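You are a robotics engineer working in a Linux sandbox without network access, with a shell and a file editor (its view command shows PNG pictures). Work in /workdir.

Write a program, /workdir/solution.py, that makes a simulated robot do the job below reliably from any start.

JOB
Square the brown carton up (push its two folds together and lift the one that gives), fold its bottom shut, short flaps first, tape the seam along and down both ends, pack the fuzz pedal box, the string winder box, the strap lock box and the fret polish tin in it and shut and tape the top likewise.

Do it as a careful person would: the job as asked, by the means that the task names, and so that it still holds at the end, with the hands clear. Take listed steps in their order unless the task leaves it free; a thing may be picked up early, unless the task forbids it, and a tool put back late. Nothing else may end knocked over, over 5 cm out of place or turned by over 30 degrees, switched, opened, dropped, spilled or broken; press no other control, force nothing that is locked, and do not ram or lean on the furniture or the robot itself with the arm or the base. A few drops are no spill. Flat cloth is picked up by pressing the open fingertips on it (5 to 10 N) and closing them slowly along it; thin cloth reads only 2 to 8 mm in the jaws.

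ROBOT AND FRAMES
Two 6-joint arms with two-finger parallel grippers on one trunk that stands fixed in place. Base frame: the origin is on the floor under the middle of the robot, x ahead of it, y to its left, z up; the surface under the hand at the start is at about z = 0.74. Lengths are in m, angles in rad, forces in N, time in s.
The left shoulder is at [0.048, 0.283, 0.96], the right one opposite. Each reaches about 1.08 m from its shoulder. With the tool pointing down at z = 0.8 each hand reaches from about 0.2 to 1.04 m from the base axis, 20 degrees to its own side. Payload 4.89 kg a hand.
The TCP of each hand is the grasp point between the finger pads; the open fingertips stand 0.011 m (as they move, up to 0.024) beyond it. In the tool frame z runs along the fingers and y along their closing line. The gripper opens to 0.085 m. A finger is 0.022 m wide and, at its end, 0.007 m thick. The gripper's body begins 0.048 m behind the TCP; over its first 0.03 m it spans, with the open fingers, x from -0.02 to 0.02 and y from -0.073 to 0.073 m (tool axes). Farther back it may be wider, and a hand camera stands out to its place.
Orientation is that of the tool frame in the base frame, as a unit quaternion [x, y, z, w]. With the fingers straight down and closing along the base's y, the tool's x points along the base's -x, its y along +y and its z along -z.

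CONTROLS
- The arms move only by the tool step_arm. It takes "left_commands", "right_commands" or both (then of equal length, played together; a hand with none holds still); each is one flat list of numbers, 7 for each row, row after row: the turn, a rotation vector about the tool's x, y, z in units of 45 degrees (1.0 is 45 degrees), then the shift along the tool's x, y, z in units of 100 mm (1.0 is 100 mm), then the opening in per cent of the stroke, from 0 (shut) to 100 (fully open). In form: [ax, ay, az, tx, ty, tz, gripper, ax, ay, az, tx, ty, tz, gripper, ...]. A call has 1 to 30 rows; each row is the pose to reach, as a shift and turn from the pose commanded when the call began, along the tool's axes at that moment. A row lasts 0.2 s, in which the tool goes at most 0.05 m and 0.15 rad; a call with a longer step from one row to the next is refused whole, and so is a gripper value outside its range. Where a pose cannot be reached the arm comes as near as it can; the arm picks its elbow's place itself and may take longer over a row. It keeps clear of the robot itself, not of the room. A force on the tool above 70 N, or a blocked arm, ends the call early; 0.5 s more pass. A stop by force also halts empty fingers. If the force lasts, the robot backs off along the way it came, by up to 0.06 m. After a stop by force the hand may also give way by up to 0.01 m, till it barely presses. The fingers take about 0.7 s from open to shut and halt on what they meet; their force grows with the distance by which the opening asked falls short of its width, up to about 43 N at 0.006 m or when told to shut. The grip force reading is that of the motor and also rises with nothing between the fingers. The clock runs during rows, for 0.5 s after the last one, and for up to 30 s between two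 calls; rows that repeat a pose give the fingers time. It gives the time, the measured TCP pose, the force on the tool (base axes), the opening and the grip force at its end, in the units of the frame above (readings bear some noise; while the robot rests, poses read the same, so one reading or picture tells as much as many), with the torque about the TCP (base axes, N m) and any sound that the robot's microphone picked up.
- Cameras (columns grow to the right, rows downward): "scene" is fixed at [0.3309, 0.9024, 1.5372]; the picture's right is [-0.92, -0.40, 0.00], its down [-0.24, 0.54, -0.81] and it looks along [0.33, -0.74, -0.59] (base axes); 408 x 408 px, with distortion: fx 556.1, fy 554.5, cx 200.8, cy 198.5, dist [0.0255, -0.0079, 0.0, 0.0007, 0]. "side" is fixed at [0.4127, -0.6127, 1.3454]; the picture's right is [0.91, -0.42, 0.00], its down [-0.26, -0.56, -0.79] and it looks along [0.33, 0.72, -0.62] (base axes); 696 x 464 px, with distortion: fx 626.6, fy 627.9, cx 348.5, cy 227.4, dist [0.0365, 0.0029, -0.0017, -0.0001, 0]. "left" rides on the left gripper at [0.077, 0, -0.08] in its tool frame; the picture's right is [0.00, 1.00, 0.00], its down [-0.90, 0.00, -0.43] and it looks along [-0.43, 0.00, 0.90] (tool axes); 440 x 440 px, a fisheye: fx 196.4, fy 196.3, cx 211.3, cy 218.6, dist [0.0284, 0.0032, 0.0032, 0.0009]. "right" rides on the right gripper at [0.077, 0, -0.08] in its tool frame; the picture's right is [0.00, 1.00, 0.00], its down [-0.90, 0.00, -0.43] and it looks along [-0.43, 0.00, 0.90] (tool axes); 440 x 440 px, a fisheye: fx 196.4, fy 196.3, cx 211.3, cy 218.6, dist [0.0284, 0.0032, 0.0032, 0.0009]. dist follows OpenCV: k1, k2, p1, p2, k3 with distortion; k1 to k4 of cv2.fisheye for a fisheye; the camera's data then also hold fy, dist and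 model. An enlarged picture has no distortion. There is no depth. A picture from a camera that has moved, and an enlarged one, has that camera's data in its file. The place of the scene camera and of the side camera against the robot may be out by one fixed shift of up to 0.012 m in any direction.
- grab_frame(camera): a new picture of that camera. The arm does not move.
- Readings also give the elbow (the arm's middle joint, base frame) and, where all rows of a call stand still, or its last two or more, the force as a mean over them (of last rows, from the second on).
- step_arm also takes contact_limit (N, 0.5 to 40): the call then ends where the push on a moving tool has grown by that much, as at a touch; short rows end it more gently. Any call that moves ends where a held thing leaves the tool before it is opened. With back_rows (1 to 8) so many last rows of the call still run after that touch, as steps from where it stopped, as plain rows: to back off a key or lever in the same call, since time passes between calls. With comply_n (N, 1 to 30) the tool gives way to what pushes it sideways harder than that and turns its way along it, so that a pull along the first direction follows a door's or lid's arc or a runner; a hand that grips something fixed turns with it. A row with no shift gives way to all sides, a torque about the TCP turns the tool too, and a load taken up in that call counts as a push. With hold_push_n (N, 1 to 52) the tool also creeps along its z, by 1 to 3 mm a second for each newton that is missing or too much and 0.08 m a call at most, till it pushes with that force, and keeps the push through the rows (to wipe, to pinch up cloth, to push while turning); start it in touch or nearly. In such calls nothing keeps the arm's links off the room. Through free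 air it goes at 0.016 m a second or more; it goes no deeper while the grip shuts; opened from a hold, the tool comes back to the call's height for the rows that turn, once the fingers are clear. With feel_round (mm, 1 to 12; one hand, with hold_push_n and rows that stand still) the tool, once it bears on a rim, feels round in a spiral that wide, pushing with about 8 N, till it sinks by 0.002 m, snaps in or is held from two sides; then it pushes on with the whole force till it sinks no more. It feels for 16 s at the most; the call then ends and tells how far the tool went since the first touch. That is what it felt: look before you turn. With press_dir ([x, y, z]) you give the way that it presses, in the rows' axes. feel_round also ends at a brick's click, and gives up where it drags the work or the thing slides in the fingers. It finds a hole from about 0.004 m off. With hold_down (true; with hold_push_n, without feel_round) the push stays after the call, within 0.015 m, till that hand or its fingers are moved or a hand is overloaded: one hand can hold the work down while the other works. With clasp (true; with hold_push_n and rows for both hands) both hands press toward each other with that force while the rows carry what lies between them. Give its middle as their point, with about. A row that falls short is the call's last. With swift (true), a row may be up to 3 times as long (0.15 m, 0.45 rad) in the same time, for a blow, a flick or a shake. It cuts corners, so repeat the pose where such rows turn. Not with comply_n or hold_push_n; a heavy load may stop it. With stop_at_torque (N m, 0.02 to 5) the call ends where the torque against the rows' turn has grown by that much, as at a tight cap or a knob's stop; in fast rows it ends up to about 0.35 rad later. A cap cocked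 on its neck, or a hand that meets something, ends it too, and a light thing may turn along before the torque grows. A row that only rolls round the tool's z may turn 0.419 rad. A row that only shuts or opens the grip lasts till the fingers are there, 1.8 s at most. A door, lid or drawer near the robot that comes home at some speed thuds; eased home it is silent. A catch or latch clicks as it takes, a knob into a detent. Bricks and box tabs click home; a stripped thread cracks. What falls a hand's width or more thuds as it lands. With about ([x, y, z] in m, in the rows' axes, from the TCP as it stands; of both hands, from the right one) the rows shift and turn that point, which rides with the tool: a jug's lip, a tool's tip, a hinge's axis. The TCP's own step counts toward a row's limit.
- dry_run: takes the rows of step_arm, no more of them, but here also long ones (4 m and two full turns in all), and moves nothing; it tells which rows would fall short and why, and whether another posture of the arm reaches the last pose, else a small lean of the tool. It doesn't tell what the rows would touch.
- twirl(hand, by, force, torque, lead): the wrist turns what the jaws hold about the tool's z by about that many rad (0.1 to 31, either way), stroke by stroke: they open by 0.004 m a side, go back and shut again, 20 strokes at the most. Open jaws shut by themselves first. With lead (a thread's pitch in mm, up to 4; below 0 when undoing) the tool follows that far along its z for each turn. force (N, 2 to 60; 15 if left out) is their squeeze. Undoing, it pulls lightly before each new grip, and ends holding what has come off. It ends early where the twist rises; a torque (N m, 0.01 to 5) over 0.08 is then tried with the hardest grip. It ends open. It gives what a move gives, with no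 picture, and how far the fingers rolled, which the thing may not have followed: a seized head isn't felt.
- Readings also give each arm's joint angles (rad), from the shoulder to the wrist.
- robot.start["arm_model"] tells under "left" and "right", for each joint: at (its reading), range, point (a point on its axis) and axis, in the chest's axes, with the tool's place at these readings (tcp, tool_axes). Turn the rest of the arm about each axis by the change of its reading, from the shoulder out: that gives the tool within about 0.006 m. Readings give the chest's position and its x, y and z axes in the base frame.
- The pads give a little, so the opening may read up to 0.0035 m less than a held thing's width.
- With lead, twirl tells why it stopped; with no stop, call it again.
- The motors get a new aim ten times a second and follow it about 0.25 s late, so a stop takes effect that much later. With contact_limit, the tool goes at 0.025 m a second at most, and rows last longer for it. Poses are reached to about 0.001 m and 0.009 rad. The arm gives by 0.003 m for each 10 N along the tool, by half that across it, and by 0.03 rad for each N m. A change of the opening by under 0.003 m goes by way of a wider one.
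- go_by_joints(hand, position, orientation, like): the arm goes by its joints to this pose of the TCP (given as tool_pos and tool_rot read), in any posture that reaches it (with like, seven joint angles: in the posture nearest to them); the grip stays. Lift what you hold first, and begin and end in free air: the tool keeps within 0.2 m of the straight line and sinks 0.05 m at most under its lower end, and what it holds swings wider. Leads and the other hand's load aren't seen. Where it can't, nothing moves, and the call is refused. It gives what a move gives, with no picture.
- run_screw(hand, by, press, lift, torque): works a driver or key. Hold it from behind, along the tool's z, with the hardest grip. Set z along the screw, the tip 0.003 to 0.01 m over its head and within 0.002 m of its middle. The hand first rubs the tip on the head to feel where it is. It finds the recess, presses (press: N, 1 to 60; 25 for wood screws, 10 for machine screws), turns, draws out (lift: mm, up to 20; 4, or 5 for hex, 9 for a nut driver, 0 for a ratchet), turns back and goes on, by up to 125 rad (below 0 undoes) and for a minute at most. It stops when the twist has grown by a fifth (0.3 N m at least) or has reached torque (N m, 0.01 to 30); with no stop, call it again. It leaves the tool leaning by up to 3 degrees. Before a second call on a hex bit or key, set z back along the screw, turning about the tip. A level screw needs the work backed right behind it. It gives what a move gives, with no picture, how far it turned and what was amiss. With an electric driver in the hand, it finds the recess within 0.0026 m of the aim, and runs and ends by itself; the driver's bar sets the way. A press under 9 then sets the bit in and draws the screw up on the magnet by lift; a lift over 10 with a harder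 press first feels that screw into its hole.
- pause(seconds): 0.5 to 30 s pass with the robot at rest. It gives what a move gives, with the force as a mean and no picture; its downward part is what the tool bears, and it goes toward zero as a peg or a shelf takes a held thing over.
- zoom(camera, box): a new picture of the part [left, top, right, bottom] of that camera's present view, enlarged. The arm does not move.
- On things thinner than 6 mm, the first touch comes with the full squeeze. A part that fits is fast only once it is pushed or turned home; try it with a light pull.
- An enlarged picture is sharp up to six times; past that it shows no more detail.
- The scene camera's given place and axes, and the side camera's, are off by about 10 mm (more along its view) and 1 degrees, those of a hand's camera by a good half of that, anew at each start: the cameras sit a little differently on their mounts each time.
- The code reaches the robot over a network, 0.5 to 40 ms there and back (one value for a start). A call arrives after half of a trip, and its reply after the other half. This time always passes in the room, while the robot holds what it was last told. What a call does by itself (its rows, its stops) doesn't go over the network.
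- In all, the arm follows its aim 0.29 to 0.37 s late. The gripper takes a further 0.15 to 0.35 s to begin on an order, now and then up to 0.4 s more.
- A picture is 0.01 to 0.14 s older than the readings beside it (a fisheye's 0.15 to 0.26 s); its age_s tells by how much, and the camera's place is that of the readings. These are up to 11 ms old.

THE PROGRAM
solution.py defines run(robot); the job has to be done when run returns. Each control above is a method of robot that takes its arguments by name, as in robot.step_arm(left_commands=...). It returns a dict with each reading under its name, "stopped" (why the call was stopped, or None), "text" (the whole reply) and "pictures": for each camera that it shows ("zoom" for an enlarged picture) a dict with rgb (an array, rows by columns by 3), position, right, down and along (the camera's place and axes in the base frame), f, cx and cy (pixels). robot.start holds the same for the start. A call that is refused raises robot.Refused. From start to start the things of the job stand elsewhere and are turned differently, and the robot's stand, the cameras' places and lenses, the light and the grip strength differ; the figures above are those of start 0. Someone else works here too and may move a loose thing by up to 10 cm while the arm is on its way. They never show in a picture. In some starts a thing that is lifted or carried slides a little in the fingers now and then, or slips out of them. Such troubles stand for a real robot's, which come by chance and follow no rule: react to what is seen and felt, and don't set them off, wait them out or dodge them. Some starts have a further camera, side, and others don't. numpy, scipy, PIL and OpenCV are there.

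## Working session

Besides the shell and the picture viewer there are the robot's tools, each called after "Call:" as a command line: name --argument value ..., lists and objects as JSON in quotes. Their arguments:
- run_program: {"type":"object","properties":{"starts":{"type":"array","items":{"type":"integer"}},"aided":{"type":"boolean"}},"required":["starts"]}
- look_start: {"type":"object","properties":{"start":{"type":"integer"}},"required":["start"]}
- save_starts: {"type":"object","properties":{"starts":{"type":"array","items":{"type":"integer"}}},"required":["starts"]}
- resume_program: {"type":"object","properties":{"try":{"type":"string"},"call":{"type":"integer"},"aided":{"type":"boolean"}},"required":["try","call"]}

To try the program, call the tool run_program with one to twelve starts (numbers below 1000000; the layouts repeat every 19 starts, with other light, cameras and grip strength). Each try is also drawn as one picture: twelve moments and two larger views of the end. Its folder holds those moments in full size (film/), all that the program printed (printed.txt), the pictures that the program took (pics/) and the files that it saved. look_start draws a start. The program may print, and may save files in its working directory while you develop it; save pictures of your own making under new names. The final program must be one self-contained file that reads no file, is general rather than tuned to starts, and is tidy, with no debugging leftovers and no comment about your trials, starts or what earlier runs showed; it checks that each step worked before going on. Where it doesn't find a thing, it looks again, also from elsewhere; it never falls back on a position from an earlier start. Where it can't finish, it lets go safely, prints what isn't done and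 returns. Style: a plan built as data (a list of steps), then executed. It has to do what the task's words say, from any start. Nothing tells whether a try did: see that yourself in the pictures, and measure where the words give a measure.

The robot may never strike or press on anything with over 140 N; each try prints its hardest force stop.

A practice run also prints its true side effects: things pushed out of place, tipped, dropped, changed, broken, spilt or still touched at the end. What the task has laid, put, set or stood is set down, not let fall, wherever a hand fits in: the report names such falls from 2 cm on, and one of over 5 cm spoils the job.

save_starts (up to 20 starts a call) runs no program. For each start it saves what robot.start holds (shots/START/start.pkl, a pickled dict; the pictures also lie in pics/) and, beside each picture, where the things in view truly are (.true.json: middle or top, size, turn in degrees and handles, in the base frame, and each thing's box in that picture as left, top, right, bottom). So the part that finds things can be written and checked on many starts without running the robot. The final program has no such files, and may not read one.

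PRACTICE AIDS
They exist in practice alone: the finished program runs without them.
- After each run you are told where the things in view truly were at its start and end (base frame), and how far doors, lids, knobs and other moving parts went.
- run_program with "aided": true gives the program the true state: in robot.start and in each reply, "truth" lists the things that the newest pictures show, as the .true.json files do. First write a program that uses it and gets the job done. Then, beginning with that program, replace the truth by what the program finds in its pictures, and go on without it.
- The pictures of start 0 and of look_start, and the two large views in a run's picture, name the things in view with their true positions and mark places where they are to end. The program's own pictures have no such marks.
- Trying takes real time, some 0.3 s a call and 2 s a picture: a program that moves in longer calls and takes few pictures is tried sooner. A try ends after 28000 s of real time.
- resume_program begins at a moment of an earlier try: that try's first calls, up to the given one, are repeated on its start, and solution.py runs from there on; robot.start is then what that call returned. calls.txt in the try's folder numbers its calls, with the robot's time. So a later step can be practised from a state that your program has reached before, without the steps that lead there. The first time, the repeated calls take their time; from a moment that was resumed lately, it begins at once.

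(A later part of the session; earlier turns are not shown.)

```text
truly, parts that move: brown carton back bottom flap turns from 90 (shut) to 0 (open) degrees: 0 at the start, -1.4 to 90.4 on the way, 90 at the end; brown carton right bottom flap turns from 90 (shut) to 0 (open) degrees: -0 at the start, -0.1 to 113.5 on the way, 89.7 at the end; brown carton left bottom flap turns from 90 (shut) to 0 (open) degrees: 0 at the start, 0 to 114.4 on the way, 89.7 at the end; brown carton right wall turns from 90 (shut) to 0 (open) degrees: 2 at the start, 2 to 134.5 on the way, 87.4 at the end; brown carton back wall turns from 90 (shut) to 0 (open) degrees: 178 at the start, 45.5 to 178 on the way, 92.6 at the end; brown carton left wall turns from 90 (shut) to 0 (open) degrees: 2 at the start, 2 to 134.5 on the way, 87.4 at the end; brown carton left top flap turns from 90 (shut) to 0 (open) degrees: 0 at the start, 0 to 117.2 on the way, 89.9 at the end; brown carton right top flap turns from 90 (shut) to 0 (open) degrees: -0 at the start, -0 to 118.2 on the way, 89.9 at the end
The carton is packed, shut and taped.

start 1236: the program ran to its end; ended at 1158 s after 380 calls; force stops 0; side effects: none; picture: runs/073_start1236/film.png
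truly, at the start (base frame, m): brown carton middle [0.863, -0.08, 0.742], turned -90.0 degrees; fuzz pedal box middle [0.797, 0.112, 0.761], turned -80.0 degrees; brown carton inside top [0.818, -0.08, 0.813], turned -90.0 degrees; string winder box middle [0.946, 0.247, 0.755], turned -16.0 degrees; strap lock box middle [0.838, 0.244, 0.753], turned -99.0 degrees; fret polish tin middle [0.924, 0.17, 0.755], turned -105.0 degrees; bridge saddle middle [0.64, 0.305, 0.749], turned -90.0 degrees; bridge saddle middle [0.64, 0.36, 0.749], turned -90.0 degrees; bass knob middle [0.696, 0.305, 0.749], turned -90.0 degrees; bridge thumb nut middle [0.696, 0.36, 0.75], turned -90.0 degrees; bridge saddle middle [0.64, 0.415, 0.749], turned -90.0 degrees; brown carton back bottom flap middle [0.777, -0.22, 0.751], turned to 0.0 degrees (shut 90.0, open 0.0); brown carton right bottom flap middle [0.781, -0.25, 0.744], turned to -0.0 degrees (shut 90.0, open 0.0); bridge thumb nut middle [0.696, 0.415, 0.75], turned -90.0 degrees; bridge saddle middle [0.64, 0.47, 0.749], turned -90.0 degrees; bass knob middle [0.752, 0.36, 0.749], turned -90.0 degrees
truly, at the end (base frame, m): brown carton middle [0.807, -0.186, 0.792], turned 168.0 degrees; fuzz pedal box middle [0.864, -0.082, 0.768], turned -13.0 degrees; brown carton inside top [0.822, -0.116, 0.748], turned 168.0 degrees; string winder box middle [0.852, -0.155, 0.762], turned -12.0 degrees; strap lock box middle [0.754, -0.15, 0.76], turned 168.0 degrees; fret polish tin middle [0.777, -0.082, 0.762], turned -147.0 degrees; brown carton front top flap middle [0.814, -0.151, 0.843], turned to 90.2 degrees (shut 90.0, open 0.0); brown carton back top flap middle [0.823, -0.08, 0.843], turned to 90.3 degrees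 (shut 90.0, open 0.0); brown carton right top flap middle [0.754, -0.1, 0.839], turned to 89.9 degrees (shut 90.0, open 0.0); brown carton left top flap middle [0.883, -0.131, 0.839], turned to 89.9 degrees (shut 90.0, open 0.0); brown carton back wall middle [0.831, -0.045, 0.792], turned to 92.5 degrees (shut 90.0, open 0.0); brown carton right wall middle [0.719, -0.094, 0.792], turned to 87.5 degrees (shut 90.0, open 0.0); brown carton left wall middle [0.918, -0.137, 0.792], turned to 87.5 degrees (shut 90.0, open 0.0); brown carton front bottom flap middle [0.814, -0.151, 0.742], turned to 90.0 degrees (shut 90.0, open 0.0); brown carton back bottom flap middle [0.823, -0.08, 0.742], turned to 90.0 degrees (shut 90.0, open 0.0); brown carton right bottom flap middle [0.754, -0.1, 0.745], turned to 89.7 degrees (shut 90.0, open 0.0)
truly, parts that move: brown carton back bottom flap turns from 90 (shut) to 0 (open) degrees: 0 at the start, -1.5 to 90.3 on the way, 90 at the end; brown carton right bottom flap turns from 90 (shut) to 0 (open) degrees: -0 at the start, -0 to 114.2 on the way, 89.7 at the end; brown carton right wall turns from 90 (shut) to 0 (open) degrees: 2 at the start, 2 to 134.9 on the way, 87.5 at the end; brown carton left wall turns from 90 (shut) to 0 (open) degrees: 2 at the start, 2 to 134.9 on the way, 87.5 at the end; brown carton back wall turns from 90 (shut) to 0 (open) degrees: 178 at the start, 45.1 to 178 on the way, 92.5 at the end; brown carton right top flap turns from 90 (shut) to 0 (open) degrees: -0 at the start, -0 to 116.1 on the way, 89.9 at the end; brown carton left top flap turns from 90 (shut) to 0 (open) degrees: 0 at the start, -0.1 to 117.4 on the way, 89.9 at the end; brown carton left bottom flap turns from 90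 (shut) to 0 (open) degrees: 0 at the start, 0 to 114.8 on the way, 89.7 at the end
The carton is packed, shut and taped.

start 1237: the program ran to its end; ended at 1154 s after 385 calls; force stops 0; side effects: none; picture: runs/073_start1237/film.png
truly, at the start (base frame, m): brown carton middle [0.756, -0.158, 0.742], turned -85.0 degrees; fuzz pedal box middle [0.882, 0.14, 0.761], turned 153.0 degrees; brown carton inside top [0.712, -0.162, 0.813], turned -85.0 degrees; string winder box middle [0.838, 0.02, 0.755], turned -78.0 degrees; strap lock box middle [0.697, 0.024, 0.753], turned -117.0 degrees; fret polish tin middle [0.957, 0.039, 0.755], turned 63.0 degrees; bridge saddle middle [0.54, 0.205, 0.749], turned -90.0 degrees; bass knob middle [0.596, 0.205, 0.749], turned -90.0 degrees; bridge saddle middle [0.54, 0.26, 0.749], turned -90.0 degrees; bridge thumb nut middle [0.596, 0.26, 0.75], turned -90.0 degrees; bridge saddle middle [0.54, 0.315, 0.749], turned -90.0 degrees; bass knob middle [0.652, 0.26, 0.749], turned -90.0 degrees; bridge thumb nut middle [0.596, 0.315, 0.75], turned -90.0 degrees; bass knob middle [0.652, 0.315, 0.749], turned -90.0 degrees; bridge saddle middle [0.54, 0.37, 0.749], turned -90.0 degrees; bridge thumb nut middle [0.596, 0.37, 0.75], turned -90.0 degrees
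truly, at the end (base frame, m): brown carton middle [0.707, -0.309, 0.792], turned 158.0 degrees; fuzz pedal box middle [0.783, -0.216, 0.768], turned 158.0 degrees; brown carton inside top [0.733, -0.242, 0.748], turned 158.0 degrees; string winder box middle [0.76, -0.286, 0.762], turned -22.0 degrees; strap lock box middle [0.663, -0.265, 0.76], turned 158.0 degrees; fret polish tin middle [0.694, -0.2, 0.762], turned 22.0 degrees; brown carton front top flap middle [0.72, -0.276, 0.843], turned to 90.2 degrees (shut 90.0, open 0.0); brown carton back top flap middle [0.742, -0.207, 0.843], turned to 90.3 degrees (shut 90.0, open 0.0); brown carton right top flap middle [0.67, -0.215, 0.839], turned to 89.9 degrees (shut 90.0, open 0.0); brown carton left top flap middle [0.792, -0.267, 0.839], turned to 89.9 degrees (shut 90.0, open 0.0); brown carton back wall middle [0.755, -0.173, 0.792], turned to 92.4 degrees (shut 90.0, open 0.0); brown carton right wall middle [0.636, -0.203, 0.792], turned to 87.6 degrees (shut 90.0, open 0.0); brown carton left wall middle [0.825, -0.279, 0.792], turned to 87.6 degrees (shut 90.0, open 0.0); brown carton front bottom flap middle [0.72, -0.276, 0.742], turned to 90.0 degrees (shut 90.0, open 0.0); brown carton back bottom flap middle [0.742, -0.207, 0.742], turned to 90.0 degrees (shut 90.0, open 0.0); brown carton left bottom flap middle [0.792, -0.267, 0.745], turned to 89.7 degrees (shut 90.0, open 0.0)
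truly, parts that move: brown carton back bottom flap turns from 90 (shut) to 0 (open) degrees: 0 at the start, -1.4 to 90.3 on the way, 90 at the end; brown carton right bottom flap turns from 90 (shut) to 0 (open) degrees: -0 at the start, -0 to 113.8 on the way, 89.7 at the end; brown carton back wall turns from 90 (shut) to 0 (open) degrees: 178 at the start, 45 to 178 on the way, 92.4 at the end; brown carton right wall turns from 90 (shut) to 0 (open) degrees: 2 at the start, 2 to 135 on the way, 87.6 at the end; brown carton left wall turns from 90 (shut) to 0 (open) degrees: 2 at the start, 2 to 135 on the way, 87.6 at the end; brown carton left top flap turns from 90 (shut) to 0 (open) degrees: 0 at the start, -0.2 to 117.3 on the way, 89.9 at the end; brown carton right top flap turns from 90 (shut) to 0 (open) degrees: -0 at the start, -0 to 117.3 on the way, 89.9 at the end; brown carton left bottom flap turns from 90 (shut) to 0 (open) degrees: 0 at the start, 0 to 114 on the way, 89.7 at the end
The carton is packed, shut and taped.

start 1241: the program ran to its end; ended at 1195 s after 389 calls; force stops 0; side effects: none; picture: runs/073_start1241/film.png
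truly, at the start (base frame, m): brown carton middle [0.813, -0.13, 0.742], turned -90.0 degrees; fuzz pedal box middle [0.75, 0.04, 0.761], turned 0.0 degrees; brown carton inside top [0.768, -0.13, 0.813], turned -90.0 degrees; string winder box middle [0.921, 0.155, 0.755], turned 74.0 degrees; strap lock box middle [0.736, 0.175, 0.753], turned -157.0 degrees; fret polish tin middle [0.84, 0.125, 0.755], turned -90.0 degrees; bridge saddle middle [0.59, 0.255, 0.749], turned -90.0 degrees; bridge saddle middle [0.59, 0.31, 0.749], turned -90.0 degrees; bass knob middle [0.646, 0.255, 0.749], turned -90.0 degrees; bridge thumb nut middle [0.646, 0.31, 0.75], turned -90.0 degrees; bridge saddle middle [0.59, 0.365, 0.749], turned -90.0 degrees; bridge thumb nut middle [0.646, 0.365, 0.75], turned -90.0 degrees; bass knob middle [0.702, 0.31, 0.749], turned -90.0 degrees; bass knob middle [0.702, 0.365, 0.749], turned -90.0 degrees; bridge saddle middle [0.59, 0.42, 0.749], turned -90.0 degrees; bridge thumb nut middle [0.646, 0.42, 0.75], turned -90.0 degrees
truly, at the end (base frame, m): brown carton middle [0.768, -0.246, 0.792], turned 168.0 degrees; fuzz pedal box middle [0.826, -0.141, 0.768], turned -12.0 degrees; brown carton inside top [0.783, -0.176, 0.748], turned 168.0 degrees; string winder box middle [0.81, -0.214, 0.762], turned -13.0 degrees; strap lock box middle [0.712, -0.209, 0.76], turned 168.0 degrees; fret polish tin middle [0.738, -0.142, 0.762], turned -110.0 degrees; brown carton front top flap middle [0.775, -0.211, 0.843], turned to 90.2 degrees (shut 90.0, open 0.0); brown carton back top flap middle [0.784, -0.139, 0.843], turned to 90.3 degrees (shut 90.0, open 0.0); brown carton right top flap middle [0.715, -0.16, 0.839], turned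 to 89.9 degrees (shut 90.0, open 0.0); brown carton left top flap middle [0.844, -0.19, 0.839], turned to 89.9 degrees (shut 90.0, open 0.0); brown carton back wall middle [0.792, -0.104, 0.792], turned to 92.4 degrees (shut 90.0, open 0.0); brown carton right wall middle [0.68, -0.154, 0.792], turned to 87.6 degrees (shut 90.0, open 0.0); brown carton left wall middle [0.88, -0.196, 0.792], turned to 87.6 degrees (shut 90.0, open 0.0); brown carton front bottom flap middle [0.775, -0.211, 0.742], turned to 90.0 degrees (shut 90.0, open 0.0); brown carton back bottom flap middle [0.784, -0.139, 0.742], turned to 90.0 degrees (shut 90.0, open 0.0); red tape gun middle [0.857, -0.472, 0.769], turned 6.0 degrees
truly, parts that move: brown carton back bottom flap turns from 90 (shut) to 0 (open) degrees: 0 at the start, -1.4 to 90.3 on the way, 90 at the end; brown carton right bottom flap turns from 90 (shut) to 0 (open) degrees: -0 at the start, -0 to 113 on the way, 89.7 at the end; brown carton back wall turns from 90 (shut) to 0 (open) degrees: 178 at the start, 45 to 178 on the way, 92.4 at the end; brown carton right wall turns from 90 (shut) to 0 (open) degrees: 2 at the start, 2 to 135 on the way, 87.6 at the end; brown carton left wall turns from 90 (shut) to 0 (open) degrees: 2 at the start, 2 to 135 on the way, 87.6 at the end; brown carton right top flap turns from 90 (shut) to 0 (open) degrees: -0 at the start, -0.8 to 117.1 on the way, 89.9 at the end; brown carton left top flap turns from 90 (shut) to 0 (open) degrees: 0 at the start, -0.5 to 116 on the way, 89.9 at the end; brown carton left bottom flap turns from 90 (shut) to 0 (open) degrees: 0 at the start, 0 to 115 on the way, 89.7 at the end
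The carton is packed, shut and taped.

start 1249: the program ran to its end; ended at 1215 s after 404 calls; force stops 0; side effects: none; picture: runs/073_start1249/film.png
truly, at the start (base frame, m): fuzz pedal box middle [0.797, 0.113, 0.761], turned 174.0 degrees; brown carton inside top [0.804, -0.111, 0.813], turned -103.0 degrees; string winder box middle [1.003, 0.124, 0.755], turned -149.0 degrees; strap lock box middle [0.796, 0.23, 0.753], turned -90.0 degrees; fret polish tin middle [0.888, 0.208, 0.755], turned -77.0 degrees; bridge saddle middle [0.64, 0.305, 0.749], turned -90.0 degrees; bass knob middle [0.696, 0.305, 0.749], turned -90.0 degrees; bridge saddle middle [0.64, 0.36, 0.749], turned -90.0 degrees; bridge thumb nut middle [0.696, 0.36, 0.75], turned -90.0 degrees; bass knob middle [0.752, 0.36, 0.749], turned -90.0 degrees; bridge saddle middle [0.64, 0.415, 0.749], turned -90.0 degrees; bridge thumb nut middle [0.696, 0.415, 0.75], turned -90.0 degrees; brown carton back bottom flap middle [0.732, -0.238, 0.751], turned to 0.0 degrees (shut 90.0, open 0.0); bass knob middle [0.752, 0.415, 0.749], turned -90.0 degrees; brown carton right bottom flap middle [0.729, -0.268, 0.744], turned to -0.0 degrees (shut 90.0, open 0.0); bridge saddle middle [0.64, 0.47, 0.749], turned -90.0 degrees
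truly, at the end (base frame, m): brown carton middle [0.737, -0.198, 0.792], turned 166.0 degrees; fuzz pedal box middle [0.803, -0.1, 0.768], turned 163.0 degrees; brown carton inside top [0.754, -0.128, 0.748], turned 166.0 degrees; string winder box middle [0.78, -0.17, 0.762], turned 162.0 degrees; strap lock box middle [0.688, -0.159, 0.76], turned 165.0 degrees; fret polish tin middle [0.712, -0.093, 0.762], turned -118.0 degrees; brown carton back top flap middle [0.76, -0.092, 0.843], turned to 90.2 degrees (shut 90.0, open 0.0); brown carton front top flap middle [0.746, -0.163, 0.843], turned to 90.2 degrees (shut 90.0, open 0.0); brown carton right top flap middle [0.689, -0.11, 0.839], turned to 89.9 degrees (shut 90.0, open 0.0); brown carton left top flap middle [0.817, -0.145, 0.839], turned to 89.9 degrees (shut 90.0, open 0.0); brown carton back wall middle [0.769, -0.057, 0.792], turned to 91.6 degrees (shut 90.0, open 0.0); brown carton right wall middle [0.654, -0.102, 0.792], turned to 88.4 degrees (shut 90.0, open 0.0); brown carton left wall middle [0.851, -0.152, 0.792], turned to 88.4 degrees (shut 90.0, open 0.0); brown carton back bottom flap middle [0.76, -0.092, 0.742], turned to 90.0 degrees (shut 90.0, open 0.0); brown carton front bottom flap middle [0.746, -0.163, 0.742], turned to 90.0 degrees (shut 90.0, open 0.0); brown carton right bottom flap middle [0.689, -0.11, 0.745], turned to 89.7 degrees (shut 90.0, open 0.0)
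truly, parts that move: brown carton back bottom flap turns from 90 (shut) to 0 (open) degrees: 0 at the start, -1.5 to 90.4 on the way, 90 at the end; brown carton right bottom flap turns from 90 (shut) to 0 (open) degrees: -0 at the start, -0.1 to 113 on the way, 89.7 at the end; brown carton back wall turns from 90 (shut) to 0 (open) degrees: 178 at the start, 45.3 to 178 on the way, 91.6 at the end; brown carton right wall turns from 90 (shut) to 0 (open) degrees: 2 at the start, 2 to 134.7 on the way, 88.4 at the end; brown carton left bottom flap turns from 90 (shut) to 0 (open) degrees: 0 at the start, 0 to 113.3 on the way, 89.7 at the end; brown carton left wall turns from 90 (shut) to 0 (open) degrees: 2 at the start, 2 to 134.7 on the way, 88.4 at the end; brown carton right top flap turns from 90 (shut) to 0 (open) degrees: -0 at the start, -0 to 117.3 on the way, 89.9 at the end; brown carton back top flap turns from 90 (shut) to 0 (open) degrees: 0 at the start, -1.3 to 90.4 on the way, 90.2 at the end
The carton is packed, shut and taped.

start 1250: the program ran to its end; ended at 1434 s after 474 calls; force stops 0; side effects: none; picture: runs/073_start1250/film.png
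truly, at the start (base frame, m): brown carton middle [0.713, -0.18, 0.742], turned -90.0 degrees; fuzz pedal box middle [0.65, -0.01, 0.761], turned 0.0 degrees; brown carton inside top [0.668, -0.18, 0.813], turned -90.0 degrees; string winder box middle [0.861, 0.007, 0.755], turned -16.0 degrees; strap lock box middle [0.65, 0.058, 0.753], turned -174.0 degrees; fret polish tin middle [0.764, 0.097, 0.755], turned -132.0 degrees; brown carton back bottom flap middle [0.627, -0.32, 0.751], turned to 0.0 degrees (shut 90.0, open 0.0); brown carton right bottom flap middle [0.631, -0.35, 0.744], turned to -0.0 degrees (shut 90.0, open 0.0); bass knob middle [0.546, 0.205, 0.749], turned -90.0 degrees; bass knob middle [0.602, 0.26, 0.749], turned -90.0 degrees; brown carton back wall middle [0.713, -0.32, 0.751], turned to 178.0 degrees (shut 90.0, open 0.0); bridge thumb nut middle [0.546, 0.26, 0.75], turned -90.0 degrees; brown carton right wall middle [0.713, -0.35, 0.744], turned to 2.0 degrees (shut 90.0, open 0.0); bass knob middle [0.602, 0.315, 0.749], turned -90.0 degrees; bridge saddle middle [0.49, 0.205, 0.749], turned -90.0 degrees; thumb rest middle [0.71, 0.285, 0.749], turned 0.0 degrees
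truly, at the end (base frame, m): brown carton middle [0.681, -0.271, 0.792], turned 158.0 degrees; fuzz pedal box middle [0.758, -0.179, 0.768], turned -22.0 degrees; brown carton inside top [0.708, -0.204, 0.748], turned 158.0 degrees; string winder box middle [0.722, -0.244, 0.762], turned -22.0 degrees; strap lock box middle [0.634, -0.224, 0.76], turned 158.0 degrees; fret polish tin middle [0.67, -0.163, 0.762], turned -171.0 degrees; brown carton front top flap middle [0.695, -0.238, 0.843], turned to 90.2 degrees (shut 90.0, open 0.0); brown carton back top flap middle [0.717, -0.169, 0.843], turned to 90.3 degrees (shut 90.0, open 0.0); brown carton right top flap middle [0.645, -0.177, 0.839], turned to 90.0 degrees (shut 90.0, open 0.0); brown carton left top flap middle [0.767, -0.23, 0.839], turned to 90.0 degrees (shut 90.0, open 0.0); brown carton back wall middle [0.731, -0.136, 0.792], turned to 92.3 degrees (shut 90.0, open 0.0); brown carton right wall middle [0.612, -0.164, 0.792], turned to 87.7 degrees (shut 90.0, open 0.0); brown carton left wall middle [0.8, -0.242, 0.792], turned to 87.7 degrees (shut 90.0, open 0.0); brown carton front bottom flap middle [0.695, -0.238, 0.742], turned to 90.0 degrees (shut 90.0, open 0.0); brown carton back bottom flap middle [0.717, -0.169, 0.742], turned to 90.0 degrees (shut 90.0, open 0.0); brown carton right bottom flap middle [0.645, -0.177, 0.745], turned to 89.7 degrees (shut 90.0, open 0.0)
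truly, parts that move: brown carton back bottom flap turns from 90 (shut) to 0 (open) degrees: 0 at the start, -1.5 to 90.4 on the way, 90 at the end; brown carton right bottom flap turns from 90 (shut) to 0 (open) degrees: -0 at the start, -0.1 to 113.4 on the way, 89.7 at the end; brown carton back wall turns from 90 (shut) to 0 (open) degrees: 178 at the start, 45 to 178 on the way, 92.3 at the end; brown carton right wall turns from 90 (shut) to 0 (open) degrees: 2 at the start, 2 to 135 on the way, 87.7 at the end; brown carton back top flap turns from 90 (shut) to 0 (open) degrees: 0 at the start, -1.4 to 90.4 on the way, 90.3 at the end; brown carton front bottom flap turns from 90 (shut) to 0 (open) degrees: 0 at the start, 0 to 90.3 on the way, 90 at the end; brown carton left wall turns from 90 (shut) to 0 (open) degrees: 2 at the start, 2 to 135 on the way, 87.7 at the end; brown carton left bottom flap turns from 90 (shut) to 0 (open) degrees: 0 at the start, 0 to 117.2 on the way, 89.7 at the end
pack the strap lock box: a move was cut short: stopped in row 29 (left hand): the force on the tool changed by as much as was asked; the commanded pose now lies on the row's line, as far along as the tool got
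pack the strap lock box: a move was cut short: stopped in row 30 (left hand): the force on the tool changed by as much as was asked; the commanded pose now lies on the row's line, as far along as the tool got
pack the fret polish tin: a move was cut short: stopped in row 5 (left hand): the force on the tool changed by as much as was asked; the commanded pose now lies on the row's line, as far along as the tool got
The carton is packed, shut and taped.

start 1258: the program ran to its end; ended at 1133 s after 378 calls; force stops 0; side effects: none; picture: runs/073_start1258/film.png
truly, at the start (base frame, m): brown carton middle [0.679, -0.085, 0.742], turned -76.0 degrees; fuzz pedal box middle [0.652, 0.091, 0.761], turned 162.0 degrees; brown carton inside top [0.636, -0.095, 0.813], turned -76.0 degrees; string winder box middle [0.819, 0.131, 0.755], turned -101.0 degrees; strap lock box middle [0.59, 0.22, 0.753], turned -123.0 degrees; fret polish tin middle [0.705, 0.182, 0.755], turned 10.0 degrees; brown carton back bottom flap middle [0.628, -0.241, 0.751], turned to 0.0 degrees (shut 90.0, open 0.0); brown carton back wall middle [0.712, -0.221, 0.751], turned to 178.0 degrees (shut 90.0, open 0.0); brown carton right bottom flap middle [0.639, -0.269, 0.744], turned to -0.0 degrees (shut 90.0, open 0.0); bass knob middle [0.546, 0.305, 0.749], turned -90.0 degrees; brown carton right wall middle [0.719, -0.25, 0.744], turned to 2.0 degrees (shut 90.0, open 0.0); bass knob middle [0.602, 0.36, 0.749], turned -90.0 degrees; bridge thumb nut middle [0.546, 0.36, 0.75], turned -90.0 degrees; brown carton front bottom flap middle [0.595, -0.105, 0.742], turned to 0.0 degrees (shut 90.0, open 0.0); bridge saddle middle [0.49, 0.305, 0.749], turned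 -90.0 degrees; brown carton left bottom flap middle [0.592, -0.075, 0.748], turned to 0.0 degrees (shut 90.0, open 0.0)
truly, at the end (base frame, m): brown carton middle [0.661, -0.189, 0.792], turned 168.0 degrees; fuzz pedal box middle [0.723, -0.086, 0.768], turned 168.0 degrees; brown carton inside top [0.677, -0.119, 0.748], turned 168.0 degrees; string winder box middle [0.704, -0.157, 0.762], turned 168.0 degrees; strap lock box middle [0.612, -0.153, 0.76], turned 168.0 degrees; fret polish tin middle [0.635, -0.087, 0.762], turned -15.0 degrees; brown carton front top flap middle [0.669, -0.154, 0.843], turned to 90.2 degrees (shut 90.0, open 0.0); brown carton back top flap middle [0.678, -0.082, 0.843], turned to 90.3 degrees (shut 90.0, open 0.0); brown carton right top flap middle [0.609, -0.103, 0.839], turned to 90.0 degrees (shut 90.0, open 0.0); brown carton left top flap middle [0.738, -0.134, 0.839], turned to 90.0 degrees (shut 90.0, open 0.0); brown carton back wall middle [0.686, -0.047, 0.792], turned to 92.7 degrees (shut 90.0, open 0.0); brown carton right wall middle [0.574, -0.097, 0.792], turned to 87.3 degrees (shut 90.0, open 0.0); brown carton left wall middle [0.773, -0.14, 0.792], turned to 87.3 degrees (shut 90.0, open 0.0); brown carton front bottom flap middle [0.669, -0.154, 0.742], turned to 90.0 degrees (shut 90.0, open 0.0); brown carton back bottom flap middle [0.678, -0.082, 0.742], turned to 90.0 degrees (shut 90.0, open 0.0); brown carton left bottom flap middle [0.738, -0.134, 0.745], turned to 89.7 degrees (shut 90.0, open 0.0)
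truly, parts that move: brown carton back bottom flap turns from 90 (shut) to 0 (open) degrees: 0 at the start, -1.4 to 90.4 on the way, 90 at the end; brown carton back wall turns from 90 (shut) to 0 (open) degrees: 178 at the start, 45 to 178 on the way, 92.7 at the end; brown carton right bottom flap turns from 90 (shut) to 0 (open) degrees: -0 at the start, -0 to 113.6 on the way, 89.7 at the end; brown carton right wall turns from 90 (shut) to 0 (open) degrees: 2 at the start, 2 to 135 on the way, 87.3 at the end; brown carton front bottom flap turns from 90 (shut) to 0 (open) degrees: 0 at the start, -0.2 to 90.4 on the way, 90 at the end; brown carton left bottom flap turns from 90 (shut) to 0 (open) degrees: 0 at the start, 0 to 114.1 on the way, 89.7 at the end; brown carton back top flap turns from 90 (shut) to 0 (open) degrees: 0 at the start, -1.4 to 90.4 on the way, 90.3 at the end; brown carton left top flap turns from 90 (shut) to 0 (open) degrees: 0 at the start, 0 to 118.1 on the way, 90 at the end
The carton is packed, shut and taped.
```

```bash
cd /workdir; bash dv/sum 073 2>&1 | cut -c1-200 | head -60; awk '/== 20 /,/== 23 /' runs/073_start1250/log.txt | cut -c1-190 | grep -v "^      spot" | head -150
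```

```text
runs/073_start1208 == end (1732 s) 307 moves
   s0.0 s-0.1 s7.9 s2.6 s2.6 s2.0  end s-2.1 | minshare 0.65 | NONE  | ######################.... 
runs/073_start1226 == end (1690 s) 309 moves
   s-0.7 s0.2 s5.8 s2.4 s2.6 s2.2  end s-2.4 | minshare 0.69 | NONE item-fret  | 
runs/073_start1231 == end (1709 s) 309 moves
   s-0.9 s-0.1 s5.9 s2.3 s2.4 s2.0  end s-2.2 | minshare 0.61 | NONE item-fret  | 
runs/073_start1234 == end (1734 s) 304 moves
   s-1.0 s-0.6 s7.8 s2.3 s2.3 s2.3  end s-2.4 | minshare 0.69 | NONE  | 
runs/073_start1235 == end (1705 s) 307 moves
   s-0.4 s0.2 s6.5 s2.5 s2.6 s2.2  end s-2.5 | minshare 0.70 | NONE item-fret  | 
runs/073_start1236 == end (1690 s) 308 moves
   s-0.8 s-0.0 s7.0 s2.5 s2.7 s2.4  end s-2.5 | minshare 0.66 | NONE item-fret  | 
runs/073_start1237 == end (1697 s) 311 moves
   s-1.0 s-0.5 s5.3 s2.3 s2.5 s2.1  end s-2.4 | minshare 0.64 | NONE item-fret  | .######################### ..#####################... 
runs/073_start1241 == end (1756 s) 314 moves
   s-0.9 s-0.5 s7.1 s2.4 s2.4 s2.3  end s-2.5 | minshare 0.63 | NONE  | ######################.... 
runs/073_start1249 == end (1847 s) 322 moves
   s-0.4 s0.5 s5.6 s2.9 s2.5 s1.4  end s-1.6 | minshare 0.43 | NONE item-string item-string  | 
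runs/073_start1250 == end (2096 s) 377 moves
!! pack the strap lock box: a move was cut short: stopped in row 29 (left hand): the force on the tool changed by as much as was asked; the commanded pose now lies on the
!! pack the strap lock box: a move was cut short: stopped in row 30 (left hand): the force on the tool changed by as much as was asked; the commanded pose now lies on the
!! pack the fret polish tin: a move was cut short: stopped in row 5 (left hand): the force on the tool changed by as much as was asked; the commanded pose now lies on the
   s-1.1 s0.0 s7.2 s2.3 s2.7 s2.4  end s-2.3 | minshare 0.31 | NONE inside-strap inside-strap inside-strap inside-strap inside-strap inside-strap inside-fret inside-fret inside-fret item-fret  | #####
runs/073_start1258 == end (1788 s) 306 moves
   s-1.1 s0.3 s7.2 s2.4 s2.5 s2.4  end s-2.7 | minshare 0.57 | NONE  | 
runs/073_start579 == end (1870 s) 338 moves
!! pack the fret polish tin: a move was cut short: stopped in row 28 (left hand): the force on the tool changed by as much as was asked; the commanded pose now lies on th
   s-0.5 s0.1 s7.6 s2.2 s2.5 s2.0  end s-2.6 | minshare 0.36 | NONE item-fret inside-fret inside-fret inside-fret  | ######################.... 
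== 20 pack the strap lock box (1070 s)
[243] find:530 l(643,84,944) F(-0.1,0.2,-0.2) g46 r(574,-485,1066) F(-0.0,-0.1,-0.1) g26
   SEEN item strap   (650,58) y5 err(-0.5,-0.3) -0.8 z0.753 t0
[245] approa:557 l(660,58,973) F(0.7,0.2,-0.2) g65
[246] approa:557 l(662,61,830) F(0.2,-0.2,-0.4) g64
   SEEN item strap   (651,59) y5 err(0.9,1.2) -0.7 z0.753 t0
[248] pack:571 l(660,56,768) F(-0.2,-0.5,-0.4) g64
[249] pack:572 l(660,56,768) F(0.0,0.2,0.2) g46
[250] pack:574 l(659,56,818) F(-0.2,1.3,-0.2) g46
[251] pack:576 l(585,-176,956) F(0.1,0.2,-0.5) g46
[252] pack:577 l(584,-197,833) F(0.2,-0.2,1.8) g46
    >> touch
!! pack the strap lock box: a move was cut short: stopped in row 29 (left hand): the force on the tool changed by as much as was asked; the commanded pose now lies on the row's line, as far 
[253] let_go:87 l(583,-197,940) F(-0.9,-0.4,-0.4) g46
[254] let_go:88 l(661,59,791) F(0.2,-0.1,-1.0) g46
[255] let_go:89 l(660,59,768) F(1.1,-0.1,0.3) g46
    >> touch
[256] let_go:90 l(660,59,768) F(0.1,-0.1,0.0) g60
[257] let_go:91 l(660,59,809) F(0.4,-0.3,-1.5) g60 r(563,-501,1101) F(-1.0,-0.3,0.1) g26
[258] let_go:93 l(603,-14,1066) F(0.2,0.5,-1.1) g60 r(605,-336,1065) F(1.2,0.0,0.4) g26
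[259] let_go:93 l(603,-14,1066) F(-0.1,0.1,0.1) g60 r(605,-336,1065) F(-0.0,-0.0,0.0) g26
[260] inspec:68 l(603,-9,1065) F(0.1,-0.0,0.1) g60
   SEEN 0.53 bottom 629,-174 y-0.7 s2.6 f(-20,-3,2,-0)  err(-7.9,+1.0) y-0.4 s+4.6 true f(-0,0,0,-1) rms0.5 tilt90 
[262] is_pac:599 l(663,-158,1013) F(-0.0,0.0,0.2) g60 r(572,-483,1066) F(-0.2,-0.2,0.1) g26
   SEEN inside strap   NONE z0.753 t0
[264] is_pac:599 l(698,-91,997) F(-0.1,0.0,0.2) g60 r(576,-486,1067) F(-0.1,-0.0,-0.1) g26
   SEEN inside strap   NONE z0.753 t0
[266] is_pac:599 l(666,-88,1016) F(0.2,0.0,-0.1) g60 r(574,-486,1065) F(0.0,-0.0,0.0) g26
   SEEN inside strap   NONE z0.753 t0
[268] find:530 l(646,82,945) F(0.1,-0.0,-0.2) g60 r(574,-484,1066) F(0.2,-0.1,-0.2) g26
   SEEN item strap   (650,57) y5 err(-0.3,-0.7) -0.5 z0.753 t0
[270] find:530 l(645,83,942) F(-0.3,0.0,-0.2) g60 r(576,-486,1066) F(-0.1,0.1,0.0) g26
   SEEN item strap   (650,57) y5 err(-0.1,-0.6) -0.4 z0.753 t0
[272] approa:557 l(661,58,973) F(0.4,0.4,-0.3) g64
[273] approa:557 l(660,58,828) F(0.5,0.1,-0.5) g64
   SEEN item strap   (651,59) y5 err(0.8,1.2) -0.1 z0.753 t0
[275] pack:571 l(661,58,773) F(-0.3,0.2,-0.8) g64
[276] pack:572 l(662,58,773) F(0.1,-0.1,0.1) g46
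[277] pack:574 l(660,58,822) F(-0.1,-0.4,0.1) g46
[278] pack:576 l(586,-173,960) F(0.0,0.1,-0.8) g46
[279] pack:577 l(585,-197,834) F(0.6,-0.7,1.1) g46
    >> touch
!! pack the strap lock box: a move was cut short: stopped in row 30 (left hand): the force on the tool changed by as much as was asked; the commanded pose now lies on the row's line, as far 
[280] let_go:87 l(584,-195,938) F(-0.1,-0.3,-0.1) g46
[281] let_go:88 l(661,59,786) F(0.6,-0.1,-0.8) g46
[282] let_go:89 l(663,58,773) F(-0.1,-1.3,-0.3) g46
    >> touch
[283] let_go:90 l(662,58,773) F(-0.1,-0.1,0.0) g60
[284] let_go:91 l(661,57,813) F(-0.4,-0.2,0.3) g60 r(566,-504,1101) F(-0.9,-1.1,0.7) g26
[285] let_go:93 l(605,-14,1065) F(0.5,-0.4,0.5) g60 r(604,-335,1066) F(0.3,-0.6,0.1) g26
[286] let_go:93 l(605,-14,1065) F(0.1,0.1,0.1) g60 r(604,-335,1066) F(0.1,0.0,0.1) g26
[287] inspec:68 l(603,-12,1066) F(0.1,0.0,0.1) g60
   SEEN 0.43 bottom 621,-173 y-1.5 s9.8 f(-20,-7,2,-0)  err(-15.5,+1.7) y-0.6 s+12.0 true f(-0,0,0,-1) rms0.5 tilt90 
[289] inspec:68 l(531,-48,1150) F(-0.1,0.1,0.0) g60
   SEEN 0.55 bottom 633,-173 y-1.1 s-1.0 f(-26,-0,3,-2)  err(-2.9,+1.3) y-0.2 s+1.2 true f(-0,0,0,-1) rms0.5 tilt90 
[291] is_pac:599 l(668,-156,1016) F(0.0,-0.3,0.1) g60 r(578,-486,1062) F(0.0,-0.1,0.1) g26
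   SEEN inside strap   NONE z0.753 t0
[293] is_pac:599 l(702,-92,996) F(-0.2,-0.1,0.3) g60 r(580,-484,1069) F(0.0,0.2,0.1) g26
   SEEN inside strap   NONE z0.753 t0
[295] is_pac:599 l(667,-87,1013) F(-0.0,-0.1,0.1) g60 r(580,-485,1066) F(0.1,0.1,-0.2) g26
   SEEN inside strap   NONE z0.753 t0
[297] find:530 l(644,82,944) F(-0.0,0.1,0.0) g60 r(580,-484,1066) F(0.1,-0.0,-0.1) g26
   SEEN item strap   (651,56) y4 err(0.2,-0.6) -0.3 z0.753 t0
[299] find:530 l(648,81,944) F(-0.0,0.2,0.2) g60 r(578,-485,1067) F(-0.0,0.3,-0.2) g26
   SEEN item strap   (651,56) y4 err(0.0,-0.7) -0.3 z0.753 t0
[301] approa:557 l(662,59,975) F(0.5,0.1,0.4) g64
[302] approa:557 l(663,59,831) F(0.6,0.1,-0.2) g64
   SEEN item strap   (652,58) y4 err(1.5,1.2) -0.1 z0.753 t0
[304] pack:571 l(661,56,768) F(-0.2,-0.9,-0.1) g64
[305] pack:572 l(661,56,768) F(-0.0,0.0,0.2) g46
[306] pack:574 l(661,57,817) F(-0.2,-0.1,0.1) g46
[307] pack:576 l(589,-173,954) F(0.1,0.1,-0.5) g46
[308] pack:577 l(592,-200,828) F(0.5,0.3,-1.4) g46
[309] pack:580 l(590,-201,782) F(-0.2,0.4,0.8) g46
    >> touch
[310] pack:581 l(590,-202,783) F(0.5,-0.8,2.0) g52
[311] withdr:589 l(589,-202,812) F(-0.1,0.0,0.2) g52
[312] withdr:591 l(591,-172,958) F(-0.4,0.4,-0.5) g52
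[313] inspec:68 l(610,-9,1065) F(-0.7,0.4,-0.4) g52
[314] inspec:68 l(610,-9,1065) F(-0.0,-0.1,0.1) g52
   SEEN 0.50 bottom 628,-176 y0.4 s1.6 f(-31,-3,0,-1)  err(-7.2,+0.8) y-0.2 s+3.4 true f(-0,0,-1,-1) rms0.5 tilt90 
[316] inspec:68 l(533,-50,1148) F(-0.0,0.1,0.1) g52
   SEEN 0.31 bottom 586,-176 y0.6 s4.6 f(-36,-1,-14,-2)  err(-49.3,+0.8) y-0.1 s+6.4 true f(-0,0,-1,-1) rms0.5 tilt90 
[318] inspec:68 l(642,48,1174) F(-0.0,0.1,0.1) g52
   SEEN 0.64 bottom 629,-175 y0.1 s-0.1 f(-26,-1,2,-2)  err(-5.6,+2.4) y-0.4 s+1.8 true f(-0,0,-1,-1) rms0.5 tilt90 
[320] is_pac:599 l(663,-158,1014) F(-0.2,0.1,-0.1) g52 r(576,-486,1066) F(0.0,-0.1,-0.1) g26
   SEEN inside strap   (579,-207) y-1 err(-0.2,-0.0) -0.4 z0.76 t0
== 21 make room beside the strap lock box (1366 s)
[322] push_a:619 l(589,-174,974) F(-0.7,0.1,0.1) g0
[323] push_a:619 l(589,-174,941) F(0.3,-0.2,0.1) g0
[324] push_a:620 l(589,-167,810) F(0.2,0.2,-0.4) g0
[325] push_a:621 l(590,-184,784) F(0.1,-0.1,0.0) g0
[326] push_a:622 l(591,-173,942) F(-0.3,-0.4,0.7) g0
[327] inspec:68 l(605,-13,1065) F(-0.2,-0.2,0.0) g0
[328] inspec:68 l(605,-13,1065) F(-0.2,0.0,-0.1) g0
   SEEN 0.55 bottom 634,-177 y0.2 s-2.1 f(-24,1,1,-0)  err(-0.8,+0.1) y-0.4 s-0.3 true f(-0,0,-1,-1) rms0.5 tilt90 
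[330] is_pac:599 l(670,-156,1013) F(0.0,0.2,0.1) g0 r(579,-488,1066) F(-0.1,-0.2,0.1) g26
   SEEN inside strap   (578,-220) y-5 err(0.4,0.7) -0.3 z0.76 t0
== 22 pack the fret polish tin (1405 s)
[332] find:530 l(756,119,944) F(0.1,-0.1,-0.0) g0 r(581,-489,1066) F(0.1,-0.1,0.0) g26
   SEEN item fret p  (763,96) y-17 err(-0.7,-0.8) -64.8 z0.755 t0
[334] approa:557 l(766,96,975) F(-0.4,-0.2,-0.3) g69
[335] approa:557 l(766,97,833) F(0.2,-0.4,-0.3) g69
   SEEN item fret p  (765,98) y50 err(0.9,0.7) +2.2 z0.755 t0
[337] pack:571 l(764,95,769) F(0.2,0.9,-0.3) g69
[338] pack:572 l(764,95,770) F(0.1,-0.1,-0.0) g50
[339] pack:574 l(764,94,818) F(-0.3,-0.3,0.1) g50
[340] pack:576 l(590,-179,957) F(0.1,0.1,-0.6) g50
[341] pack:577 l(593,-154,827) F(1.1,-0.3,0.0) g50
[342] pack:579 l(592,-154,814) F(-0.8,0.5,-0.2) g50
    >> touch
!! pack the fret polish tin: a move was cut short: stopped in row 5 (left hand): the force on the tool changed by as much as was asked; the commanded pose now lies on the row's line, as far 
[343] let_go:87 l(594,-153,942) F(0.3,0.6,-0.4) g50
[344] let_go:88 l(763,99,790) F(0.2,-0.0,-1.0) g50
[345] let_go:89 l(767,94,770) F(0.6,-0.2,-0.3) g50
    >> touch
[346] let_go:90 l(767,94,770) F(0.1,-0.1,0.0) g64
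[347] let_go:91 l(768,93,810) F(0.5,-0.2,0.2) g64 r(571,-506,1100) F(0.2,0.2,-0.6) g26
[348] let_go:93 l(613,-14,1066) F(-0.6,-0.3,-0.7) g64 r(611,-338,1067) F(-0.5,-1.4,0.0) g26
[349] let_go:93 l(612,-14,1066) F(0.1,0.1,0.0) g64 r(611,-338,1067) F(-0.1,-0.2,-0.1) g26
[350] inspec:68 l(609,-14,1066) F(0.1,-0.1,-0.1) g64
   SEEN 0.58 bottom 634,-176 y-0.4 s-2.3 f(-21,1,1,-0)  err(-0.8,+0.4) y-0.4 s+0.2 true f(-0,0,-1,-1) rms0.4 tilt90 
[352] is_pac:599 l(666,-185,1014) F(-0.2,-0.1,0.3) g64 r(578,-486,1065) F(-0.1,-0.1,-0.1) g26
   SEEN inside fret p  NONE z0.755 t0
[354] is_pac:599 l(666,-114,1000) F(0.1,0.2,0.1) g64 r(581,-488,1066) F(0.0,-0.0,-0.1) g26
   SEEN inside fret p  NONE z0.755 t0
[356] is_pac:599 l(615,-192,1015) F(-0.3,0.0,-0.0) g64 r(580,-488,1065) F(-0.1,0.1,-0.1) g26
   SEEN inside fret p  NONE z0.755 t0
[358] find:530 l(758,120,945) F(0.1,-0.1,-0.0) g64 r(580,-487,1066) F(-0.2,-0.3,-0.1) g26
   SEEN item fret p  (766,93) y21 err(-0.9,-1.1) -26.6 z0.755 t0
[360] find:530 l(763,117,942) F(0.1,0.1,0.0) g64 r(580,-486,1067) F(-0.3,-0.1,0.1) g26
   SEEN item fret p  (766,93) y15 err(-0.7,-1.1) -32.9 z0.755 t0
[362] approa:557 l(767,95,973) F(0.1,-0.1,-0.1) g69
[363] approa:557 l(768,93,830) F(0.3,0.1,-0.2) g69
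   SEEN item fret p  NONE z0.755 t0
[365] pack:571 l(768,94,772) F(0.1,0.2,0.2) g69
[366] pack:572 l(768,94,772) F(0.0,-0.0,0.0) g51
[367] pack:574 l(767,95,821) F(0.0,-0.7,-0.4) g51
[368] pack:576 l(590,-172,956) F(0.1,0.1,-0.6) g51
[369] pack:577 l(593,-154,828) F(-0.9,-0.6,-0.3) g51
[370] pack:579 l(590,-154,792) F(-0.4,-0.4,-1.1) g51
[371] pack:580 l(591,-154,784) F(-0.1,0.0,0.4) g51
    >> touch
[372] pack:581 l(591,-154,784) F(0.0,-0.1,-0.2) g57
[373] withdr:589 l(590,-153,814) F(-0.2,-0.1,-0.1) g57
[374] withdr:591 l(593,-175,955) F(-0.4,0.2,-0.5) g57
[375] inspec:68 l(611,-13,1065) F(0.3,-0.1,0.6) g57
[376] inspec:68 l(611,-13,1065) F(0.0,0.0,-0.1) g57
   SEEN 0.54 bottom 635,-171 y-0.9 s-2.3 f(-20,1,1,-0)  err(-0.5,+0.3) y-0.6 s-0.3 true f(-0,0,-1,-1) rms0.5 tilt90 
[378] is_pac:599 l(668,-181,1016) F(-0.1,0.1,0.5) g57 r(580,-482,1066) F(-0.0,0.0,-0.0) g26
```

```bash
cd /workdir && awk '/== 22 /,/== 23 /' runs/073_start579/log.txt | cut -c1-190 | head -70
```

```text
== 22 pack the fret polish tin (1166 s)
[273] find:530 l(827,193,942) F(0.1,0.4,-0.5) g0 r(608,-407,1064) F(0.1,-0.4,-0.0) g26
      spot 0.70 0 (0.70)
   SEEN item fret p  (833,168) y-3 err(-1.0,1.3) +80.0 z0.755 t0
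[275] approa:557 l(835,169,975) F(-0.3,0.4,-0.6) g69
[276] approa:557 l(835,168,833) F(0.1,-0.2,-0.1) g69
      spot 0.38 0 (0.38)
   SEEN item fret p  NONE z0.755 t0
[278] pack:571 l(835,169,768) F(-0.7,-0.4,0.1) g69
[279] pack:572 l(835,169,768) F(-0.2,-0.1,0.1) g50
[280] pack:574 l(836,169,819) F(0.9,-0.6,0.0) g50
[281] pack:576 l(619,-95,955) F(0.3,0.0,-0.7) g50
[282] pack:577 l(618,-79,832) F(-0.5,-0.6,1.7) g50
    >> touch
!! pack the fret polish tin: a move was cut short: stopped in row 28 (left hand): the force on the tool changed by as much as was asked; the commanded pose now lies on the row's line, as far
[283] let_go:87 l(618,-79,940) F(0.5,-0.7,-0.3) g50
[284] let_go:88 l(837,170,791) F(0.6,-0.2,-0.7) g50
[285] let_go:89 l(836,168,768) F(0.7,0.3,0.7) g50
    >> touch
[286] let_go:90 l(836,168,768) F(-0.1,0.1,0.2) g65
[287] let_go:91 l(835,168,808) F(0.3,0.6,0.3) g65 r(597,-424,1100) F(-1.0,0.2,-0.5) g26
[288] let_go:93 l(639,64,1065) F(0.6,0.0,0.1) g65 r(638,-257,1064) F(0.5,-0.7,-0.3) g26
[289] let_go:93 l(640,64,1065) F(0.2,0.1,0.1) g65 r(638,-257,1064) F(0.1,0.1,0.2) g26
[290] inspec:68 l(637,66,1066) F(0.0,0.0,0.0) g65
   SEEN 0.48 bottom 662,-95 y2.3 s-1.0 f(-45,-2,-2,-1)  err(-5.3,+2.1) y+0.9 s+1.3 true f(0,-0,-1,-1) rms0.4 tilt90 
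[292] inspec:68 l(562,28,1149) F(-0.1,-0.2,0.1) g65
   SEEN 0.37 bottom 630,-95 y2.5 s5.7 f(-48,2,-5,-2)  err(-36.8,+2.3) y+1.1 s+8.0 true f(0,-0,-1,-1) rms0.4 tilt90 
[294] inspec:68 l(669,126,1173) F(-0.0,0.1,0.0) g65
   SEEN 0.57 bottom 663,-93 y2.1 s-3.2 f(-34,-1,-1,-2)  err(-4.5,+4.8) y+0.8 s-0.9 true f(0,-0,-1,-1) rms0.4 tilt90 
[296] is_pac:599 l(702,-111,1013) F(-0.1,-0.1,0.0) g65 r(608,-405,1064) F(0.0,-0.1,0.1) g26
      spot 0.00 0 (0.00)
   SEEN inside fret p  NONE z0.755 t0
[298] is_pac:599 l(712,-60,998) F(-0.1,0.2,-0.1) g65 r(608,-404,1066) F(0.1,-0.0,-0.1) g26
      spot 0.00 0 (0.00)
   SEEN inside fret p  NONE z0.755 t0
[300] is_pac:599 l(663,-145,1013) F(0.0,-0.1,0.2) g65 r(608,-404,1064) F(0.1,0.1,-0.0) g26
      spot 0.00 0 (0.00)
   SEEN inside fret p  NONE z0.755 t0
[302] find:530 l(827,193,945) F(-0.1,0.2,-0.0) g65 r(607,-405,1064) F(0.3,-0.0,-0.2) g26
      spot 0.67 0 (0.67)
   SEEN item fret p  (833,169) y-7 err(-0.9,1.5) +76.1 z0.755 t0
[304] find:530 l(829,193,943) F(0.2,-0.1,0.0) g65 r(608,-406,1064) F(0.1,-0.1,0.3) g26
      spot 0.63 0 (0.63)
   SEEN item fret p  (833,168) y-8 err(-0.8,1.5) +74.8 z0.755 t0
[306] approa:557 l(835,169,974) F(-0.5,-0.8,-0.5) g69
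[307] approa:557 l(833,168,832) F(0.2,0.2,-0.2) g69
      spot 0.59 0 (0.59)
   SEEN item fret p  (835,167) y-55 err(1.0,0.3) +27.7 z0.755 t0
[309] pack:571 l(837,169,769) F(1.1,0.0,-0.6) g69
[310] pack:572 l(838,169,768) F(-0.2,-0.1,0.2) g51
[311] pack:574 l(838,170,819) F(-1.0,0.0,0.1) g51
[312] pack:576 l(621,-94,956) F(0.1,0.1,-0.7) g51
[313] pack:577 l(620,-72,827) F(-0.7,-1.4,-0.5) g51
[314] pack:579 l(620,-73,792) F(0.6,-0.5,-0.3) g51
[315] pack:580 l(620,-72,780) F(-0.1,0.3,1.9) g51
    >> touch
[316] pack:581 l(620,-72,781) F(0.3,0.7,0.6) g57
[317] withdr:589 l(620,-73,811) F(-0.1,-0.2,0.1) g57
[318] withdr:591 l(620,-96,958) F(0.5,0.8,-0.2) g57
[319] inspec:68 l(639,67,1066) F(-0.9,0.9,0.1) g57
[320] inspec:68 l(639,67,1066) F(0.1,0.1,-0.2) g57
   SEEN 0.46 bottom 658,-89 y-0.2 s-2.0 f(-47,-4,-2,-1)  err(-6.4,+2.7) y+1.3 s+0.4 true f(0,-0,-1,-1) rms0.5 tilt90 
[322] inspec:68 l(563,30,1148) F(-0.2,-0.1,0.1) g57
   SEEN 0.41 bottom 635,-88 y-0.3 s0.3 f(-52,-35,-3,-1)  err(-29.2,+3.8) y+1.2 s+2.7 true f(0,-0,-1,-1) rms0.5 tilt90 
[324] inspec:68 l(669,128,1172) F(0.1,0.2,0.0) g57
   SEEN 0.52 bottom 657,-87 y-1.0 s0.0 f(-33,-1,-1,-1)  err(-7.1,+4.6) y+0.4 s+2.3 true f(0,-0,-1,-1) rms0.5 tilt90 
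[326] is_pac:599 l(695,-104,1013) F(0.3,-0.0,-0.0) g57 r(602,-398,1064) F(0.0,0.0,-0.1) g26
      spot 0.93 0 (0.93)
   SEEN inside fret p  (615,-68) y1 err(-1.3,0.3) -85.4 z0.762 t0
== 23 turn the carton for taping its top (1367 s)
```

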